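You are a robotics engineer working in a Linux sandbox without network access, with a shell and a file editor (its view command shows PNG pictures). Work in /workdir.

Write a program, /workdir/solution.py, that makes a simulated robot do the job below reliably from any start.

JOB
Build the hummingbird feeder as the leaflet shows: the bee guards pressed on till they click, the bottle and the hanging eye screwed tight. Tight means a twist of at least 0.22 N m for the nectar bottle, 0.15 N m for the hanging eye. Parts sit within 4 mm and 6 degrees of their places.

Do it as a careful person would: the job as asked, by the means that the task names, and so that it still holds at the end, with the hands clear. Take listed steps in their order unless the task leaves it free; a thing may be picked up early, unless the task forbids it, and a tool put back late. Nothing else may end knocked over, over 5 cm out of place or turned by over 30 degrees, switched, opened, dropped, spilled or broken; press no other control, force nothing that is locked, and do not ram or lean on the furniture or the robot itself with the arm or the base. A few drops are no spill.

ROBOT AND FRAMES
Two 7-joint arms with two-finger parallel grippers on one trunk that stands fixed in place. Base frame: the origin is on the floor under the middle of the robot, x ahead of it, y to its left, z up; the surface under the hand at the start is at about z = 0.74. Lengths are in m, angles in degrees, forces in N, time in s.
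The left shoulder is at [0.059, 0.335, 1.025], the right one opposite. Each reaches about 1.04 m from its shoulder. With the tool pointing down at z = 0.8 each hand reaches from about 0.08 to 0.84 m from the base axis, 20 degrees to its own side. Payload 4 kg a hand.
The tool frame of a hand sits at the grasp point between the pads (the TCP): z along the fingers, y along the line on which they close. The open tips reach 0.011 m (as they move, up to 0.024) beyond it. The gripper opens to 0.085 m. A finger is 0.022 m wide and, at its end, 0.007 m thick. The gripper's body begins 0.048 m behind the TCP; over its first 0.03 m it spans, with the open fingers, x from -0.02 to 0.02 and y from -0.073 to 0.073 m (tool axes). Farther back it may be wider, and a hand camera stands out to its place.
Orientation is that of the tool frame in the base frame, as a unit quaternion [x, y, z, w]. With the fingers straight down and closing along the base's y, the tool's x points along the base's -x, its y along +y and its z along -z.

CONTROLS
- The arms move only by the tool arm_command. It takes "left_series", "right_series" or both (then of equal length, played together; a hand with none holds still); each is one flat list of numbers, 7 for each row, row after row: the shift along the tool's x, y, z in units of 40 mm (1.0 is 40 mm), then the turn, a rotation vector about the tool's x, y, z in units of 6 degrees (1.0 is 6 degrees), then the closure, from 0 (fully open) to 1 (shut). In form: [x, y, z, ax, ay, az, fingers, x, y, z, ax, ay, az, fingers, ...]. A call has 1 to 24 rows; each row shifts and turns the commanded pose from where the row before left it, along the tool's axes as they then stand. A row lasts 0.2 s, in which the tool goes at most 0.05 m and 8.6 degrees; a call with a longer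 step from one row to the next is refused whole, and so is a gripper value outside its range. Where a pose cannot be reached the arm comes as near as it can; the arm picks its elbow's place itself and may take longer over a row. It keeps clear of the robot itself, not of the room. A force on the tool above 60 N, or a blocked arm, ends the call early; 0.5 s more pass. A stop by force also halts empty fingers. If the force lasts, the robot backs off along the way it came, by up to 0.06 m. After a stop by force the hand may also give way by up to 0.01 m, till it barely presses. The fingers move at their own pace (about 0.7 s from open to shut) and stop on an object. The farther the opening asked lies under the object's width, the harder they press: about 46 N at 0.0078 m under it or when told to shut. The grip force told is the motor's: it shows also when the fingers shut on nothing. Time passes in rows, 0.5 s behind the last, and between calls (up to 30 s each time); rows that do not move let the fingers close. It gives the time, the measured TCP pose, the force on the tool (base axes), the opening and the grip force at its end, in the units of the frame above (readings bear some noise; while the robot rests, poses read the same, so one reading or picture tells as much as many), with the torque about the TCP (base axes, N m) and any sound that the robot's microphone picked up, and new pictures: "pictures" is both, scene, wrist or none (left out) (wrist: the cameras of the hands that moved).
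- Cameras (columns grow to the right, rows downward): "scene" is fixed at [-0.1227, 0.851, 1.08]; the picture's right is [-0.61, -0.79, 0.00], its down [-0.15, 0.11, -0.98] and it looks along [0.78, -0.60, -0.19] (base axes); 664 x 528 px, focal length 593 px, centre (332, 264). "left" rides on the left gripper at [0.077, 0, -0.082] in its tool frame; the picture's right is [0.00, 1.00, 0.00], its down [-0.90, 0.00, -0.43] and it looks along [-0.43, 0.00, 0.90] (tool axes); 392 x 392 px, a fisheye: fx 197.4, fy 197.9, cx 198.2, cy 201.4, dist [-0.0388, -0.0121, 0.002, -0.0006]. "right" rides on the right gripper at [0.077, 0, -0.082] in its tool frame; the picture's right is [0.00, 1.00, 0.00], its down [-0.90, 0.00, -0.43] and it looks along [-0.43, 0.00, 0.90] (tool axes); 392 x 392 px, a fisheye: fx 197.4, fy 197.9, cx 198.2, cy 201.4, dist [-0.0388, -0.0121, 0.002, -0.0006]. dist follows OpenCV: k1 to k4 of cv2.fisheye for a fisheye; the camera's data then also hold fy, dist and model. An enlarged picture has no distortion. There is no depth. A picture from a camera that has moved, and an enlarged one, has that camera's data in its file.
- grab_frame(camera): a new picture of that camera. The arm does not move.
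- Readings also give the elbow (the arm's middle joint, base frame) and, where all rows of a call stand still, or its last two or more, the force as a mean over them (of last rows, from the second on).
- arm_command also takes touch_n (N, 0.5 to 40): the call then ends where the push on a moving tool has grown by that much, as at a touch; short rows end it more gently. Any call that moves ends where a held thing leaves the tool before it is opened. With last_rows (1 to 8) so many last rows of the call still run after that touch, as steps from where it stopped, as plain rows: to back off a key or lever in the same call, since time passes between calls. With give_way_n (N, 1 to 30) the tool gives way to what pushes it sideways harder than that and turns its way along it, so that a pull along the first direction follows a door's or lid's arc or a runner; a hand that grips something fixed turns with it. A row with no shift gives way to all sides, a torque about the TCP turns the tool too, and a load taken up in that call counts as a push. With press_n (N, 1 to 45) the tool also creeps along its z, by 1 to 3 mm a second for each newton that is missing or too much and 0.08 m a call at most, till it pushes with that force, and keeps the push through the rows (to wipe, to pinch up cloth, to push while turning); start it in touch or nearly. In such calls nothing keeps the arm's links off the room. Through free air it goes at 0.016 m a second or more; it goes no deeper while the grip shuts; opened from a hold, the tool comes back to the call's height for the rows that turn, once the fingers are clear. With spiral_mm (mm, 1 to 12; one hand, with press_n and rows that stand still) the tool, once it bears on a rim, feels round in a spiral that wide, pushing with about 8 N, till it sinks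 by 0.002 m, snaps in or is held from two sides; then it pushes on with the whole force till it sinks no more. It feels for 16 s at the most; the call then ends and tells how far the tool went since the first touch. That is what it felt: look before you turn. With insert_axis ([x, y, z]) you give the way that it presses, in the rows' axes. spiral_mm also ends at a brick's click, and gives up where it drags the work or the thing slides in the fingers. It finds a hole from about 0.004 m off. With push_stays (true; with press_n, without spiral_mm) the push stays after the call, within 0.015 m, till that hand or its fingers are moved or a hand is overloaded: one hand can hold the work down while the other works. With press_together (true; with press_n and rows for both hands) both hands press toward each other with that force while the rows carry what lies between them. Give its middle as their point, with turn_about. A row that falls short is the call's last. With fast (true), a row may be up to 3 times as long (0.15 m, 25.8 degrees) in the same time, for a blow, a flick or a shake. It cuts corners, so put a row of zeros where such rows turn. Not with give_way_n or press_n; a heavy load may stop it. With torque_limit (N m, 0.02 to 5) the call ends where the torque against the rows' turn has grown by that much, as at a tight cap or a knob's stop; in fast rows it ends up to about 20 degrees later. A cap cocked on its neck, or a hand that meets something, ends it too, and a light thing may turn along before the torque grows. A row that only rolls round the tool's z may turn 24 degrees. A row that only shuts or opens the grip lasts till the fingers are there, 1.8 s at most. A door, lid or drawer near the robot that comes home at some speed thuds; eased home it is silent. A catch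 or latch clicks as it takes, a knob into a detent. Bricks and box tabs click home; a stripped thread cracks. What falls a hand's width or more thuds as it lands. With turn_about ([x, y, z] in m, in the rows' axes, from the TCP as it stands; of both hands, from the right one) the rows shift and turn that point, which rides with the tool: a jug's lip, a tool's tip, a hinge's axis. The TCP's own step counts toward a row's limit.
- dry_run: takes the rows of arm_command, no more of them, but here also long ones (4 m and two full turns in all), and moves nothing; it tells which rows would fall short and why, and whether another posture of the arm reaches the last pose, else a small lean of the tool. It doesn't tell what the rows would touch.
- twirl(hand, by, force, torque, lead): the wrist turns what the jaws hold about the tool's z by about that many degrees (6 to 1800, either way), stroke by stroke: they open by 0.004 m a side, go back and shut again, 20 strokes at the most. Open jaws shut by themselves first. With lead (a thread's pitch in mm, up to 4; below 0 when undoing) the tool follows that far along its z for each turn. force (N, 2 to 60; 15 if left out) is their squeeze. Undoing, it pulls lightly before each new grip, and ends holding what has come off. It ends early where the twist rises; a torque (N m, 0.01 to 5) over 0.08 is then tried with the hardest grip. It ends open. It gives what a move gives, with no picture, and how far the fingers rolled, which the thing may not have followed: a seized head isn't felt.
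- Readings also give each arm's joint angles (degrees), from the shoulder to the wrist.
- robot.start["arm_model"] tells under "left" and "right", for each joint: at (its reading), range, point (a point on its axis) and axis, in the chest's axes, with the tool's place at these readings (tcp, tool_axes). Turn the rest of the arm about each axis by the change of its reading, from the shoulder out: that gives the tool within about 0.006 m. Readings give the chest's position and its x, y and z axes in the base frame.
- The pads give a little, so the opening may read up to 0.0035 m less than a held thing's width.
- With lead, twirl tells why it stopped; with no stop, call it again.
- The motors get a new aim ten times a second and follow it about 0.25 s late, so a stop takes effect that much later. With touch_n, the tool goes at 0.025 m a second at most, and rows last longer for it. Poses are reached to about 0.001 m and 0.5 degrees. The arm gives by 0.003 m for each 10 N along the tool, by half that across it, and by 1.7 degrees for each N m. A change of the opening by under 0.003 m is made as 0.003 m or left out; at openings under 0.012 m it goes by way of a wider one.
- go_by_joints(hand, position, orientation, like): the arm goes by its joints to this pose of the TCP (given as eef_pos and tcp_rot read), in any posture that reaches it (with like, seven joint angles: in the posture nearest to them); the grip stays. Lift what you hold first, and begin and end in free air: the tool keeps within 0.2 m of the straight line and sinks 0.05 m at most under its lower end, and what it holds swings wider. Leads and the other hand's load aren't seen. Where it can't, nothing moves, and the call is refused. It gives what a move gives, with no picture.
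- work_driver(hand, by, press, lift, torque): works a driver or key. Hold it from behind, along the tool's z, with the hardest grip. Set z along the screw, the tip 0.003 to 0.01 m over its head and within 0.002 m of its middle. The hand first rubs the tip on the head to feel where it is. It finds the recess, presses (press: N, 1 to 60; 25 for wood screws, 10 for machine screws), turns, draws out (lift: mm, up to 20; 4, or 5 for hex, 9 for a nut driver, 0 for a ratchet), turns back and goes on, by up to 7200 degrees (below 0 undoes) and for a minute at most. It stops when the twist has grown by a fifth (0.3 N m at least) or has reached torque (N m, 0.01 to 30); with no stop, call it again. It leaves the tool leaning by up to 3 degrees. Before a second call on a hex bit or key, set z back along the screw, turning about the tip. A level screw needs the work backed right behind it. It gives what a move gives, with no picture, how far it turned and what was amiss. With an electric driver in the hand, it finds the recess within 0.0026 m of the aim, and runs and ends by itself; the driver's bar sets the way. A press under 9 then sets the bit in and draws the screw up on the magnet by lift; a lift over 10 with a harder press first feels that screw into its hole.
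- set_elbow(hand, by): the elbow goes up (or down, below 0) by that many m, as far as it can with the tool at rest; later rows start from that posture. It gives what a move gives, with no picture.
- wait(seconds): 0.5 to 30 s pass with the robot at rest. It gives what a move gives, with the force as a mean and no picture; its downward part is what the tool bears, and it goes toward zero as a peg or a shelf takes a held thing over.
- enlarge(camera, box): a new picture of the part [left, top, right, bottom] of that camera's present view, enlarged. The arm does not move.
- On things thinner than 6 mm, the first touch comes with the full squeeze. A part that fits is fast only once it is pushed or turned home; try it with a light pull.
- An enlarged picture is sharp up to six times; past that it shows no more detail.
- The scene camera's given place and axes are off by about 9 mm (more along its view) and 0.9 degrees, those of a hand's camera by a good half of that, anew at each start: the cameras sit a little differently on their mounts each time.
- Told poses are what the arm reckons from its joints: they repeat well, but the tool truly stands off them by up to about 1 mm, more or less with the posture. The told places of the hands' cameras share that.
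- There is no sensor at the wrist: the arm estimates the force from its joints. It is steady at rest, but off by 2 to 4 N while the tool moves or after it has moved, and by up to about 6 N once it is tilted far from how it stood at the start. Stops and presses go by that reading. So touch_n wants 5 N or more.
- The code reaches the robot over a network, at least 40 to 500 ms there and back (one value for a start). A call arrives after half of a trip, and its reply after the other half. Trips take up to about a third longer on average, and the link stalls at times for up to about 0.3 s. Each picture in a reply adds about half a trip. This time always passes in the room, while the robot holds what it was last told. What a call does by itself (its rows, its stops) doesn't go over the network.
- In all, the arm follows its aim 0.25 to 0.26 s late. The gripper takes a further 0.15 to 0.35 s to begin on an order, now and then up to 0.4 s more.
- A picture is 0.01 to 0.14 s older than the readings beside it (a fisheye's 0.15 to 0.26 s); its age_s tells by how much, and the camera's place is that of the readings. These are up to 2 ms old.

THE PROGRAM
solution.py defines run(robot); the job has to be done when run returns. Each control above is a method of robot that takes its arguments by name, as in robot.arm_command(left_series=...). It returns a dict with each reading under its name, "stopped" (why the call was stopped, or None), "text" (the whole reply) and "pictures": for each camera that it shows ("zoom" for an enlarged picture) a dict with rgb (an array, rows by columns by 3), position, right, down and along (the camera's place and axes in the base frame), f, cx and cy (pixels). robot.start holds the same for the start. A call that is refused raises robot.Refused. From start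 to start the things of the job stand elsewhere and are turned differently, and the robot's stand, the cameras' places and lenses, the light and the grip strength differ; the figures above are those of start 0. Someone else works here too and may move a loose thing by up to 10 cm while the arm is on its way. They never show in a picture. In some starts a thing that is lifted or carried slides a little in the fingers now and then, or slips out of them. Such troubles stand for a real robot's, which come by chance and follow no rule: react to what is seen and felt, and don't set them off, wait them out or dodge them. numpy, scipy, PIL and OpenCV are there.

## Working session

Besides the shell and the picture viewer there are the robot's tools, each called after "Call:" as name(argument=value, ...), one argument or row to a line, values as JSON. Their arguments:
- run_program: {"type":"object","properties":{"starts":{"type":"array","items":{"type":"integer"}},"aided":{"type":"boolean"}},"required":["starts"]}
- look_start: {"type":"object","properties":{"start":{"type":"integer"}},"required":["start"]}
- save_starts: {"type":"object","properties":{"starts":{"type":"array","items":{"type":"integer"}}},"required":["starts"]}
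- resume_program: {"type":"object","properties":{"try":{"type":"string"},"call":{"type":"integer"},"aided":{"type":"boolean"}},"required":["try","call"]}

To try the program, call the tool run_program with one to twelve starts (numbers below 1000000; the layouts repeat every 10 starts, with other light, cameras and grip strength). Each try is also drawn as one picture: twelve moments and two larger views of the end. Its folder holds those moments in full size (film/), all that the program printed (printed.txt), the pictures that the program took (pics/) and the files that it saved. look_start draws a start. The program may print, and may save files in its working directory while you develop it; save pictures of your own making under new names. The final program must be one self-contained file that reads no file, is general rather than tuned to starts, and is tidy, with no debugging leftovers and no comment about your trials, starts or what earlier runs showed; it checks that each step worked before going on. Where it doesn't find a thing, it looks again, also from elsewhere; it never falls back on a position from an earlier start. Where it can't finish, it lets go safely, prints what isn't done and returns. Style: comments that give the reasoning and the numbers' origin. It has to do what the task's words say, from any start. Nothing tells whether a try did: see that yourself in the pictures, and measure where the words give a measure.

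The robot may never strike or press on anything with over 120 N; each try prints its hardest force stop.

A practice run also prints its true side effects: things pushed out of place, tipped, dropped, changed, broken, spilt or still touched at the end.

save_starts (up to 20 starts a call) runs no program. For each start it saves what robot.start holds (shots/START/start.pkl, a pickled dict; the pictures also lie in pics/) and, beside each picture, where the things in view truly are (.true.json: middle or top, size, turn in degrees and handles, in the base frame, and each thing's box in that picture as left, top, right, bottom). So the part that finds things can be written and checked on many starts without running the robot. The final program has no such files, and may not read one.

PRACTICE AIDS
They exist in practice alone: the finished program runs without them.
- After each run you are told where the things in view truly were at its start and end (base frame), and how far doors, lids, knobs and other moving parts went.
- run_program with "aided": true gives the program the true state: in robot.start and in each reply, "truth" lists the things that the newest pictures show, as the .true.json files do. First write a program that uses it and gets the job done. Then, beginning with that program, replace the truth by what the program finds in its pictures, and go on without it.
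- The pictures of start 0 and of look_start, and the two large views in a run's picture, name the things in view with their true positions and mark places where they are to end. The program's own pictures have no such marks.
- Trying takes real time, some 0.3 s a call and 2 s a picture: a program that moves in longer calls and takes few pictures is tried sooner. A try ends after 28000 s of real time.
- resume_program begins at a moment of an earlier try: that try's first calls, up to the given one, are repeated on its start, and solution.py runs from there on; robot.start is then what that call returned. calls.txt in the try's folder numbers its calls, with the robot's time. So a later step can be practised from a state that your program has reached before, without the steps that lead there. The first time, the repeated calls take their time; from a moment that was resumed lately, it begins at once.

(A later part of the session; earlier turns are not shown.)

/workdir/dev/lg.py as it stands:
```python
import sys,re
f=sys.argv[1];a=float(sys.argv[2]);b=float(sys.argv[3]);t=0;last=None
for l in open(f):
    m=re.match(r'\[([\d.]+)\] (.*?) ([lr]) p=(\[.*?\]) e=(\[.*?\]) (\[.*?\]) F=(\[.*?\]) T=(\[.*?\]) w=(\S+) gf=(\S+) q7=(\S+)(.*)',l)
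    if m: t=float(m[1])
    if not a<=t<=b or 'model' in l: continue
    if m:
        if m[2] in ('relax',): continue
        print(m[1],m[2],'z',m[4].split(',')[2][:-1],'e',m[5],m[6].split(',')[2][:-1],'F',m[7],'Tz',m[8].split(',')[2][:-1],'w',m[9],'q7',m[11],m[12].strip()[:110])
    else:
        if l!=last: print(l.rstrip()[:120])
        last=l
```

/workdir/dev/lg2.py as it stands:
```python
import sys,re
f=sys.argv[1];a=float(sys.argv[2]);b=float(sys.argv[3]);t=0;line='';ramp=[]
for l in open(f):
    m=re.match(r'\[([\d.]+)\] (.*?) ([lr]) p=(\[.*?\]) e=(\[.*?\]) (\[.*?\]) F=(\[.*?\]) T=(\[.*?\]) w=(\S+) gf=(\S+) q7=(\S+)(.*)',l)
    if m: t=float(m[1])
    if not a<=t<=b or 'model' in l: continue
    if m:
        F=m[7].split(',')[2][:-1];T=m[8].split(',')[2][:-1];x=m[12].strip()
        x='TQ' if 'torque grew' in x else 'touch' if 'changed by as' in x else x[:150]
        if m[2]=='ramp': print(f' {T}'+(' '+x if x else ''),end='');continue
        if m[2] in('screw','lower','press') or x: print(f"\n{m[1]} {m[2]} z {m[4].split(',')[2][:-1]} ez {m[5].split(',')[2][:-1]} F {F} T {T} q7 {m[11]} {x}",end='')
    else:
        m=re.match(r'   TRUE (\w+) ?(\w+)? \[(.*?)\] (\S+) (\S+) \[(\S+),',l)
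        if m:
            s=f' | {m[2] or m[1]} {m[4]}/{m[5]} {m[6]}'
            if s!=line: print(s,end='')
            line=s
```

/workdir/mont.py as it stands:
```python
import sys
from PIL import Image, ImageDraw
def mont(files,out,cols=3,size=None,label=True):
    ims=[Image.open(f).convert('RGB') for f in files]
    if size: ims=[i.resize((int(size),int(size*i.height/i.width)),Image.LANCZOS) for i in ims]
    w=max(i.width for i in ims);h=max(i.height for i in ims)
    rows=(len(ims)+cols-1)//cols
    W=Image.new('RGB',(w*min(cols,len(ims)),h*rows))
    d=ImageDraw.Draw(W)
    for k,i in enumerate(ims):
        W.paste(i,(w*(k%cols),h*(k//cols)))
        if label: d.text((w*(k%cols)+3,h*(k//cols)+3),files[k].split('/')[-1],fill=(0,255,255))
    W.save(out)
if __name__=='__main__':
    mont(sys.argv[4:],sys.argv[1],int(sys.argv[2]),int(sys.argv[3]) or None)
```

```bash
cd /workdir && python3 dev/lg.py runs/009_start20/log.txt 10 36 | cut -c1-250; echo ....; python3 dev/lg2.py runs/009_start20/log.txt 60 600 | cut -c1-330;  echo; echo == 30; python3 dev/lg2.py runs/009_start30/log.txt 30 290 | cut -c1-420; python3 mont.py /tmp/m.png 4 480 runs/009_start30/film/*
```

```text
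10.3  z 0.9978 e [0.4,0.3,-2.2] -0.3 F [1.0,1.1,-0.7] Tz 0.05 w 0.0851 q7 -151.7 
18.9 joints z 0.9804 e [0.2,0.0,0.4] 0.1 F [-1.6,0.8,-3.5] Tz -0.15 w 0.0851 q7 -4.2 
21.0 hover z 0.7973 e [-0.7,-0.1,-0.0] 0.1 F [-3.0,0.8,-0.4] Tz 0.01 w 0.0195 q7 -8.5 
22.5 down z 0.7676 e [-0.3,0.2,0.3] 0.1 F [-1.1,-0.3,-1.4] Tz 0.15 w 0.0195 q7 -8.4 
23.8 grip z 0.7695 e [0.0,0.0,0.0] 0.0 F [-2.5,0.9,2.0] Tz -0.02 w 0.0 q7 -8.8 stopped in row 1 (left hand): the force on the tool passed its limit at 60 N (the readings are from after the 
24.7 lift z 0.7959 e [-0.3,0.8,-1.4] 0.1 F [-1.3,1.2,-0.3] Tz 0.12 w 0.0 q7 -8.8 ['stops so far: 1, the hardest at 60 N']
28.2 over z 0.8252 e [0.7,-0.2,-1.1] 0.1 F [-0.3,0.0,-1.9] Tz 0.03 w 0.0 q7 -7.3 ['stops so far: 1, the hardest at 60 N']
31.1 lower z 0.8135 e [0.5,-0.1,-0.8] 0.1 F [-1.2,0.9,-0.3] Tz 0.04 w 0.0 q7 -7.3 ['stops so far: 1, the hardest at 60 N']
32.4 grip z 0.8137 e [0.7,-0.3,-0.6] 0.1 F [-1.7,0.3,1.7] Tz 0.17 w 0.0179 q7 -7.3 ['stops so far: 1, the hardest at 60 N']
34.0 up z 0.8508 e [0.2,0.1,-3.5] 0.1 F [-3.0,-0.7,-1.6] Tz -0.05 w 0.0179 q7 -7.3 ['stops so far: 1, the hardest at 60 N']
   TRUE feeder base [0.72, 0.266, 0.767] 91.0 0 [0.74, 0.794]
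   TRUE gasket [0.531, 0.274, 0.743] 111.0 0 [0.74, 0.746]
....

60.2  z 0.9691 ez -0.9 F -0.5 T 0.08 q7 -6.5 ['stops so far: 1, the hardest at 60 N']
64.6 hover z 0.919 ez 0.0 F -0.5 T 0.13 q7 -100.5 ['stops so far: 1, the hardest at 60 N']
66.5 down z 0.8488 ez -0.2 F -2.3 T 0.03 q7 -97.8 ['stops so far: 1, the hardest at 60 N']
68.3 grip z 0.8493 ez 0.3 F -2.5 T 0.02 q7 -97.8 ['stops so far: 1, the hardest at 60 N'] | bottle -90.0/0 0.74
70.9 over z 0.9075 ez 0.5 F -0.9 T 0.11 q7 -115.5 ['stops so far: 1, the hardest at 60 N'] | base 91.0/0 0.74 | bottle -90.0/0 0.798
73.1 lower z 0.8967 ez 0.0 F -1.7 T -0.07 q7 -115.3 touch | base 91.0/0 0.74 | bottle -90.0/0 0.787
76.0 press z 0.8925 ez 0.3 F -0.6 T 0.07 q7 -115.1 ['stops so far: 1, the hardest at 60 N']
80.7 screw z 0.8907 ez 0.5 F -0.1 T 0.0 q7 98.5 ['stops so far: 1, the hardest at 60 N'] | base -50.0/0 0.74 | bottle 31.0/0 0.781
84.4 relax z 0.8907 ez 0.0 F -2.2 T -0.05 q7 98.8 ['stops so far: 1, the hardest at 60 N']
85.5 grip z 0.8907 ez 0.0 F -1.7 T -0.03 q7 98.8 ['stops so far: 1, the hardest at 60 N']
90.1 back z 0.8906 ez -0.1 F -0.5 T 0.04 q7 -106.4 ['stops so far: 1, the hardest at 60 N']
92.0 grip z 0.8915 ez 0.8 F -0.5 T -0.06 q7 -106.5 ['stops so far: 1, the hardest at 60 N']
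94.3 press z 0.8915 ez 5.3 F 6.3 T -0.05 q7 -106.6 ['stops so far: 1, the hardest at 60 N']
99.4 screw z 0.8897 ez 5.5 F 6.1 T 0.13 q7 97.1 ['stops so far: 1, the hardest at 60 N'] | base -54.0/0 0.74 | bottle 151.0/0 0.779
103.2 relax z 0.8897 ez 0.0 F -1.4 T -0.1 q7 96.8 ['stops so far: 1, the hardest at 60 N']
104.7 grip z 0.8897 ez 0.0 F -1.4 T -0.18 q7 96.9 ['stops so far: 1, the hardest at 60 N']
109.2 back z 0.8894 ez -0.3 F -1.7 T -0.03 q7 -108.9 ['stops so far: 1, the hardest at 60 N']
111.0 grip z 0.8908 ez 1.1 F 0.5 T 0.11 q7 -108.8 ['stops so far: 1, the hardest at 60 N']
113.2 press z 0.8908 ez 5.6 F 5.5 T 0.13 q7 -108.8 ['stops so far: 1, the hardest at 60 N']
117.7 screw z 0.889 ez 5.8 F 7.6 T -0.05 q7 95.6 ['stops so far: 1, the hardest at 60 N'] | base -59.0/0 0.74 | bottle -89.0/0 0.777
121.6 relax z 0.8891 ez 0.1 F 0.7 T -0.07 q7 95.6 ['stops so far: 1, the hardest at 60 N']
122.9 grip z 0.889 ez 0.0 F -0.3 T -0.04 q7 95.6 ['stops so far: 1, the hardest at 60 N']
127.4 back z 0.8886 ez -0.4 F -0.7 T -0.07 q7 -105.9 ['stops so far: 1, the hardest at 60 N']
129.4 grip z 0.8885 ez -0.5 F -0.5 T -0.14 q7 -106.2 ['stops so far: 1, the hardest at 60 N']
131.7 press z 0.8885 ez 4.0 F 5.1 T -0.12 q7 -106.2 ['stops so far: 1, the hardest at 60 N']
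136.9 screw z 0.8876 ez 0.0 F -1.6 T 0.0 q7 37.5 TQ | base -90.0/0 0.74 | bottle 99.0/0 0.776
140.9 press z 0.8876 ez 3.0 F 2.3 T 0.0 q7 37.6 ['stops so far: 1, the hardest at 60 N'] 0.0 ['stops so far: 1, the hardest at 60 N'] 0.1 ['stops so far: 1, the hardest at 60 N'] 0.06 ['stops so far: 1, the hardest at 60 N'] 0.16 ['stops so far: 1, the hardest at 60 N'] 0.24 ['stops so far: 1, the hardest at 60 N'] | base -99.0/
181.3 relax z 0.8876 ez 0.0 F -1.9 T 0.06 q7 112.9 ['stops so far: 1, the hardest at 60 N']
182.8 grip z 0.8876 ez 0.0 F -1.5 T 0.03 q7 113.2 ['stops so far: 1, the hardest at 60 N']
183.9 up z 0.9578 ez 0.2 F -2.3 T 0.17 q7 116.1 ['stops so far: 1, the hardest at 60 N']
188.1  z 0.9907 ez 0.7 F -0.7 T -0.11 q7 -28.1 ['stops so far: 1, the hardest at 60 N']
190.4  z 0.99 ez 0.0 F -0.5 T -0.03 q7 -21.8 ['left hand out of reach, approached as far as the arm can: row 3 (row 3: joint 4 at its end (1 is at the shoulder); short by 0.011 m and 0.0 degrees)
192.4 hover ant moat z 0.8146 ez -0.5 F -2.2 T -0.02 q7 -23.7 ['stops so far: 1, the hardest at 60 N']
194.1 down z 0.7654 ez 0.3 F -1.2 T 0.13 q7 -23.9 ['stops so far: 1, the hardest at 60 N']
195.5 grip z 0.7657 ez 0.6 F -1.5 T 0.14 q7 -23.9 ['stops so far: 1, the hardest at 60 N'] | moat -106.0/0 0.74
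197.1 lift z 0.7951 ez -0.0 F -1.1 T 0.11 q7 -23.7 ['stops so far: 1, the hardest at 60 N']
200.5 up z 0.9689 ez -1.1 F -2.8 T 0.03 q7 -22.1 ['stops so far: 1, the hardest at 60 N']
202.6 over z 0.9581 ez -0.0 F -2.5 T 0.04 q7 -16.2 ['stops so far: 1, the hardest at 60 N'] | moat -106.0/0 0.933 | bottle 20.0/0 0.776
206.3 lower z 0.9167 ez 0.0 F -0.7 T 0.03 q7 -18.3 touch | moat -105.0/0 0.891 | bottle 20.0/0 0.776
207.5 relax z 0.9167 ez 0.0 F -0.9 T 0.04 q7 -18.3 ['stops so far: 1, the hardest at 60 N']
208.8 grip z 0.9167 ez 0.0 F -1.1 T 0.03 q7 -18.3 ['stops so far: 1, the hardest at 60 N']
209.9 up z 0.9867 ez 0.0 F -0.8 T 0.02 q7 -13.9 ['stops so far: 1, the hardest at 60 N'] | moat -105.0/0 0.891 | bottle 20.0/0 0.776
212.2  z 0.9903 ez 0.3 F -1.8 T -0.04 q7 -47.7 ['stops so far: 1, the hardest at 60 N']
214.8 look z 0.8205 ez 0.5 F -1.0 T -0.02 q7 -87.3 ['stops so far: 1, the hardest at 60 N']
217.3 hover z 0.7932 ez 0.5 F -1.4 T -0.24 q7 -123.8 ['stops so far: 1, the hardest at 60 N']
219.2 down z 0.7626 ez -0.1 F -0.2 T -0.12 q7 -125.7 ['stops so far: 1, the hardest at 60 N']
220.5 grip z 0.7631 ez 0.4 F -0.3 T -0.14 q7 -125.7 ['stops so far: 1, the hardest at 60 N']
221.8 grip z 0.763 ez 0.3 F -0.3 T -0.14 q7 -125.7 ['stops so far: 1, the hardest at 60 N'] | eye -53.0/105 0.731
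230.8 upright z 0.7845 ez -0.3 F 1.6 T 0.55 q7 -87.2 ['stops so far: 1, the hardest at 60 N'] | eye 12.0/2 0.748
233.5 lower z 0.7749 ez 0.0 F -0.8 T 0.38 q7 -86.6 touch | eye 11.0/1 0.741
234.9 grip z 0.7752 ez 0.3 F -1.0 T 0.44 q7 -86.5 ['stops so far: 1, the hardest at 60 N']
236.3 back z 0.859 ez 0.8 F -1.1 T 0.18 q7 -87.3 ['stops so far: 1, the hardest at 60 N'] | eye 10.0/0 0.74
240.3  z 1.0011 ez 1.1 F -0.7 T 0.07 q7 -39.3 ['stops so far: 1, the hardest at 60 N']
241.7  z 1.0006 ez 0.6 F -2.0 T -0.15 q7 -32.3 ['stops so far: 1, the hardest at 60 N']
243.8 hover hanging eye z 0.8328 ez 0.3 F -1.7 T 0.1 q7 -50.4 ['stops so far: 1, the hardest at 60 N']
245.4 down z 0.7818 ez -0.7 F -2.6 T 0.02 q7 -52.9 ['stops so far: 1, the hardest at 60 N']
247.2 grip z 0.7823 ez -0.2 F -3.2 T 0.06 q7 -52.8 ['stops so far: 1, the hardest at 60 N']
248.7 lift z 0.813 ez 0.5 F -2.5 T 0.01 q7 -51.2 ['stops so far: 1, the hardest at 60 N']
250.9 up z 0.9996 ez -0.4 F -2.2 T -0.04 q7 -41.3 ['stops so far: 1, the hardest at 60 N'] | eye 10.0/0 0.958
253.8 over z 0.9733 ez -0.2 F -2.1 T -0.02 q7 -30.2 ['stops so far: 1, the hardest at 60 N'] | bottle 20.0/0 0.776 | eye 10.0/0 0.932
256.2 lower z 0.9609 ez 0.0 F -0.4 T 0.03 q7 -31.3 touch | bottle 20.0/0 0.776 | eye 10.0/0 0.919
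259.6 press z 0.957 ez -0.3 F -3.8 T -0.08 q7 -31.5 ['stops so far: 1, the hardest at 60 N']
266.6 screw z 0.9572 ez 0.6 F -1.1 T 0.05 q7 146.2 ['stops so far: 1, the hardest at 60 N'] | base 36.0/0 0.74 | bottle -138.0/0 0.776 | eye -170.0/0 0.915
270.4 relax z 0.9572 ez 0.0 F -1.1 T 0.04 q7 146.2 ['stops so far: 1, the hardest at 60 N']
271.7 grip z 0.9573 ez 0.1 F 0.7 T -0.06 q7 146.2 ['stops so far: 1, the hardest at 60 N']
275.2 back z 0.9572 ez 0.0 F -0.5 T -0.08 q7 -5.8 ['stops so far: 1, the hardest at 60 N']
276.9 grip z 0.9573 ez 0.1 F -0.1 T -0.1 q7 -5.9 ['stops so far: 1, the hardest at 60 N']
279.2 press z 0.9573 ez 3.7 F 3.7 T -0.1 q7 -5.9 ['stops so far: 1, the hardest at 60 N']
283.6 screw z 0.9568 ez 0.0 F -1.6 T -0.16 q7 110.3 TQ | base 35.0/0 0.74 | bottle -139.0/0 0.776 | eye 57.0/0 0.915
287.5 press z 0.9568 ez 3.0 F 2.6 T -0.14 q7 110.3 ['stops so far: 1, the hardest at 60 N'] -0.02 ['stops so far: 1, the hardest at 60 N'] 0.0 ['stops so far: 1, the hardest at 60 N'] 0.14 ['stops so far: 1, the hardest at 60 N'] 0.1 ['stops so far: 1, the hardest at 60 N'] 0.06 ['stops so far: 1, the hardest at 60 N'] | base 35
328.2 relax z 0.9582 ez -0.1 F 3.5 T -0.08 q7 175.5 ['stops so far: 1, the hardest at 60 N']
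330.1 grip z 0.9582 ez -0.1 F -0.7 T -0.03 q7 175.6 ['stops so far: 1, the hardest at 60 N']
331.0 up z 0.9582 ez 0.0 F -0.8 T -0.04 q7 175.6 ['left hand out of reach, approached as far as the arm can: row 1 (row 1: joint 7 at its end (1 is at the shoulder); short by 0.033 m and 0.0 degrees)

== 30

31.5 lower z 0.8154 ez 0.0 F 3.6 T 0.15 q7 -7.0 touch | base 91.0/0 0.74 | gasket 101.0/0 0.77 | bottle -174.0/90 0.74 | bottle -180.0/90 0.769 | bottle -90.0/0 0.76
54.0 lower z 0.8215 ez 0.0 F 3.5 T 0.06 q7 41.6 touch | bottle -90.0/0 0.74 | base 91.0/0 0.74 | bottle -90.0/0 0.797
74.5 lower z 0.8918 ez 0.0 F 1.4 T 0.01 q7 -115.7 touch | base 91.0/0 0.74 | bottle -90.0/0 0.782
77.6 press z 0.8915 ez 7.2 F 10.1 T -0.09 q7 -115.7 
84.7 screw z 0.8895 ez 0.0 F 1.1 T 0.21 q7 97.9 TQ | base 88.0/0 0.74 | bottle 31.0/0 0.78
89.1 press z 0.8893 ez 2.8 F 5.9 T 0.24 q7 97.8  0.27 0.28 0.18 0.14 0.11 | base 88.0/0 0.74 | bottle 21.0/0 0.78 0.03 0.02 -0.04 0.0 0.03 | base 88.0/0 0.74 | bottle 11.0/0 0.78 0.06 0.14 0.18 0.13 0.17 | base 87.0/0 0.74 | bottle 1.0/0 0.78 0.15 0.06 -0.01 -0.02 -0.03 | base 87.0/0 0.74 | bottle -9.0/0 0.78 0.0 0.1 0.08 0.07 0.11 | base 87.0/0 0.74 | bottle -19.0/0 0.78 0.17 0.16 0.16 0.21 0.2 | base 86.0/0 0.74 | 
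136.6  z 0.9599 ez 0.0 F 0.1 T 0.12 q7 175.3 ['left hand out of reach, approached as far as the arm can: row 1 (row 1: joint 7 at its end (1 is at the shoulder); short by 0.007 m and 6.0 degrees)
138.2  z 0.9593 ez 0.0 F 0.4 T 0.09 q7 175.2 ['left hand out of reach, approached as far as the arm can: row 1 (row 1: joint 7 at its end (1 is at the shoulder); short by 0.008 m and 7.0 degrees)
139.2 hover ant moat z 0.9592 ez 0.0 F 0.0 T 0.1 q7 175.7 ['left hand out of reach, approached as far as the arm can: row 1 (row 1: joint 7 at its end (1 is at the shoulder); short by 0.009 m and 7.0 degrees)
140.6 down z 0.9578 ez 0.0 F 1.3 T 0.07 q7 175.7 ['left hand out of reach, approached as far as the arm can: row 1 (row 1: joint 7 at its end (1 is at the shoulder); short by 0.012 m and 8.0 degrees) | moat -106.0/0 0.74
143.4 lift z 0.9566 ez 0.0 F 2.5 T 0.07 q7 175.3 ['left hand out of reach, approached as far as the arm can: row 1 (row 1: joint 7 at its end (1 is at the shoulder); short by 0.011 m and 8.0 degrees)
144.4 up z 0.9563 ez 0.0 F 0.8 T 0.06 q7 175.4 ['left hand out of reach, approached as far as the arm can: row 1 (row 1: joint 7 at its end (1 is at the shoulder); short by 0.01 m and 8.0 degrees)'
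145.9 over z 0.9562 ez 0.0 F 0.7 T 0.02 q7 175.2 ['left hand out of reach, approached as far as the arm can: row 1 (row 1: joint 7 at its end (1 is at the shoulder); short by 0.001 m and 8.0 degrees) | bottle -49.0/0 0.779
147.3 lower z 0.9561 ez 0.0 F 0.7 T 0.03 q7 175.7 ['left hand out of reach, approached as far as the arm can: row 1 (row 1: joint 7 at its end (1 is at the shoulder); short by 0.002 m and 8.0 degrees) | moat -106.0/0 0.74 | bottle -49.0/0 0.779
151.1 up z 0.9607 ez 0.0 F -0.1 T 0.06 q7 175.4 ['left hand out of reach, approached as far as the arm can: row 1 (row 1: joint 7 at its end (1 is at the shoulder); short by 0.03 m and 0.0 degrees)' | moat -106.0/0 0.74 | bottle -49.0/0 0.779
152.5  z 0.961 ez 0.0 F 0.6 T 0.04 q7 175.4 ['left hand out of reach, approached as far as the arm can: row 1 (row 1: joint 7 at its end (1 is at the shoulder); short by 0.012 m and 7.0 degrees)
154.4 look z 0.9601 ez 0.0 F 1.8 T 0.01 q7 175.7 ['left hand out of reach, approached as far as the arm can: row 1 (row 1: joint 7 at its end (1 is at the shoulder); short by 0.019 m and 7.0 degrees)
156.0 hover z 0.949 ez 0.0 F 0.8 T 0.14 q7 175.2 ['left hand out of reach, approached as far as the arm can: row 2 (row 2: joint 7 at its end (1 is at the shoulder); short by 0.022 m and 8.0 degrees)
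158.4 down z 0.9478 ez 0.0 F 1.1 T 0.09 q7 175.2 ['left hand out of reach, approached as far as the arm can: row 1 (row 1: joint 7 at its end (1 is at the shoulder); short by 0.01 m and 3.0 degrees)' | eye -54.0/105 0.73
167.3 upright z 0.9095 ez 0.0 F 2.9 T 0.61 q7 40.8 ['left hand out of reach, approached as far as the arm can: row 15 (row 15: joint 4 at its end (1 is at the shoulder); short by 0.012 m and 3.0 degree
170.2 lower z 0.9063 ez 0.0 F -1.4 T 0.38 q7 42.1 touch
172.5 back z 0.9135 ez 0.0 F -1.8 T 0.45 q7 41.9 ['left hand out of reach, approached as far as the arm can: row 1 (row 1: joint 4 at its end (1 is at the shoulder); short by 0.017 m and 0.0 degrees)
181.8  z 0.9992 ez 0.0 F 1.4 T 0.09 q7 -34.6 ['left hand out of reach, approached as far as the arm can: row 9 (row 9: joint 4 at its end (1 is at the shoulder); short by 0.016 m and 0.0 degrees) | eye -82.0/85 0.732
191.2 up z 0.9694 ez 0.0 F -0.9 T 0.11 q7 -44.6 ['left hand out of reach, approached as far as the arm can: row 5 (row 5: joint 4 at its end (1 is at the shoulder); short by 0.031 m and 0.0 degrees) | eye 177.0/84 0.926 | bottle -49.0/0 0.779 | eye -177.0/83 0.917
196.8 lower z 0.9487 ez 0.0 F 0.6 T 0.13 q7 -34.4 touch | bottle -49.0/0 0.779 | eye -176.0/83 0.905
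199.8 press z 0.9486 ez 3.5 F 3.9 T 0.14 q7 -34.6 
203.7 screw z 0.9488 ez 4.4 F 6.9 T 0.1 q7 143.0  | base 82.0/0 0.74 | bottle -51.0/0 0.779 | eye 8.0/83 0.905
209.2 grip z 0.9486 ez -0.3 F -0.3 T 0.08 q7 143.5 ['heard: thud']
212.7 back z 0.9476 ez -1.3 F 1.6 T 0.16 q7 -4.5 ['heard: thud, thud']
216.7 press z 0.9479 ez 2.6 F 6.2 T 0.06 q7 -4.3 
220.8 screw z 0.9439 ez -0.7 F 0.0 T 0.02 q7 147.3  | base 82.0/0 0.74 | bottle -56.0/0 0.779 | eye -173.0/0 0.0
233.6 press z 0.94 ez -0.5 F 1.8 T 0.11 q7 -5.4 
237.1 screw z 0.939 ez -0.8 F 1.5 T 0.09 q7 147.1  | base 81.0/0 0.74 | bottle -57.0/0 0.779 | eye -173.0/0 0.0
250.4 press z 0.935 ez -0.6 F -0.3 T 0.15 q7 -5.1 
254.0 screw z 0.9341 ez -0.8 F -0.2 T 0.09 q7 147.0  | base 81.0/0 0.74 | bottle -57.0/0 0.779 | eye -173.0/0 0.0
266.7 press z 0.9299 ez -0.6 F 0.3 T 0.27 q7 -4.1 
270.2 screw z 0.9291 ez -0.7 F 1.9 T 0.09 q7 145.5  | base 80.0/0 0.74 | bottle -57.0/0 0.779 | eye -173.0/0 0.0
283.4 press z 0.9245 ez -1.1 F 0.1 T 0.05 q7 -3.3 
287.7 screw z 0.9234 ez -1.5 F 2.1 T 0.16 q7 145.2  | base 80.0/0 0.74 | bottle -57.0/0 0.779 | eye -173.0/0 0.0
```

View /tmp/m.png

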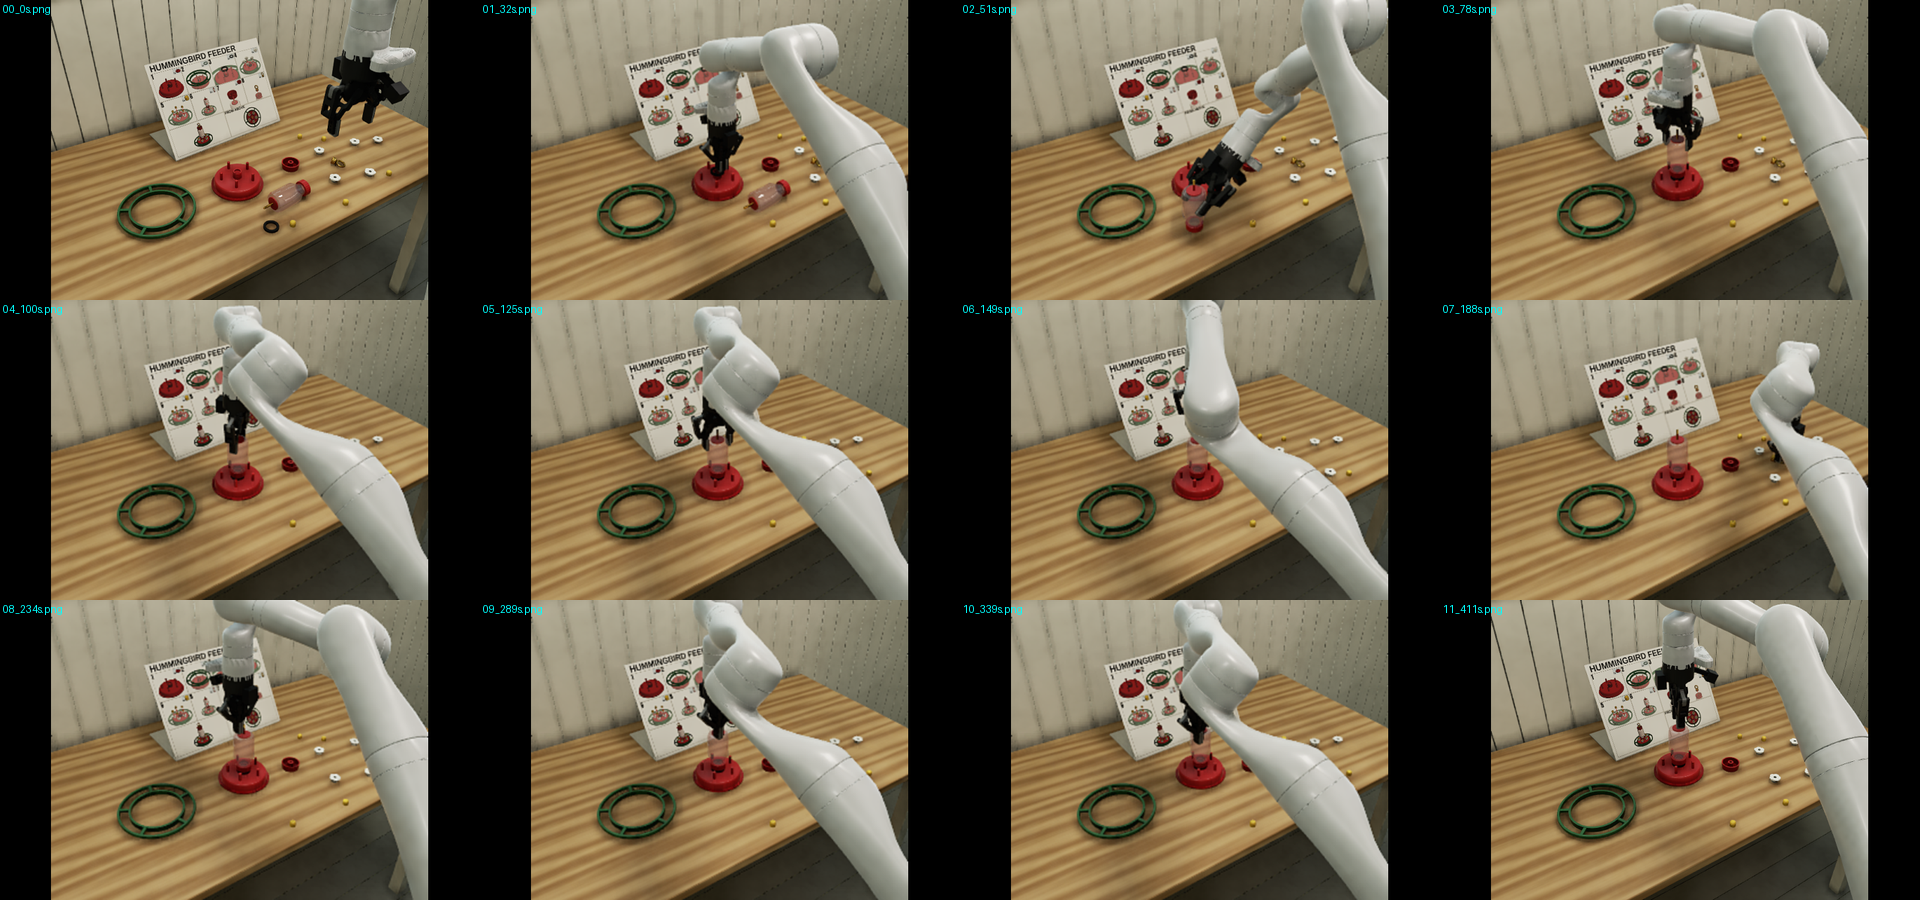

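```bash
cd /workdir && python3 -c "
import pickle,glob
for f in sorted(glob.glob('runs/009_start20/00[1-6]*.pkl')):
    d=pickle.load(open(f,'rb'));print(f,d['read']['clock'],[(t['name'],t['centre'],t['yaw']) for t in d['truth'] if t['name'] in('gasket','feeder base')])
"; grep -m1 "passed its limit" runs/009_start20/log.txt; python3 mont.py /tmp/m.png 6 330 runs/009_start20/00[2345]*.png runs/009_start0/00[23]*.png runs/009_start0/*moat*.png runs/009_start0/*eye_held*.png runs/009_start0/*eye_over*.png runs/009_start0/*eye_low*.png runs/009_start10/*eye_held*.png runs/009_start10/*eye_over*.png runs/009_start10/*eye_low*.png
```

```text
runs/009_start20/001_all.pkl 18.9 [('feeder base', [0.72, 0.257, 0.767], 91.0), ('gasket', [0.534, 0.274, 0.743], 100.0)]
runs/009_start20/002_gasket_hover.pkl 21.0 [('feeder base', [0.72, 0.257, 0.767], 91.0), ('gasket', [0.534, 0.274, 0.743], 100.0)]
runs/009_start20/003_gasket_held.pkl 24.7 [('feeder base', [0.72, 0.257, 0.767], 91.0), ('gasket', [0.531, 0.274, 0.743], 111.0)]
runs/009_start20/004_gasket_over.pkl 28.2 [('feeder base', [0.72, 0.257, 0.767], 91.0), ('gasket', [0.531, 0.274, 0.743], 111.0)]
runs/009_start20/005_gasket_on.pkl 34.0 [('feeder base', [0.72, 0.266, 0.767], 91.0), ('gasket', [0.531, 0.274, 0.743], 111.0)]
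runs/009_start20/006_all.pkl 36.9 [('feeder base', [0.72, 0.266, 0.767], 91.0), ('gasket', [0.531, 0.274, 0.743], 111.0)]
[23.8] grip l p=[0.5338,0.2602,0.7695] e=[0.0,0.0,0.0] [0.0,0.0,0.0] F=[-2.5,0.9,2.0] T=[-0.19,-0.17,-0.02] w=0.0 gf=31.0 q7=-8.8 stopped in row 1 (left hand): the force on the tool passed its limit at 60 N (the readings are from after the stop); the commanded pose is now the measured one ['stops so far: 1, the hardest at 60 N', 'stopped in row 1 (left hand): the force on the tool passed its limit at 60 N (the readings are from after the stop); the commanded pose is now the measured one']
```

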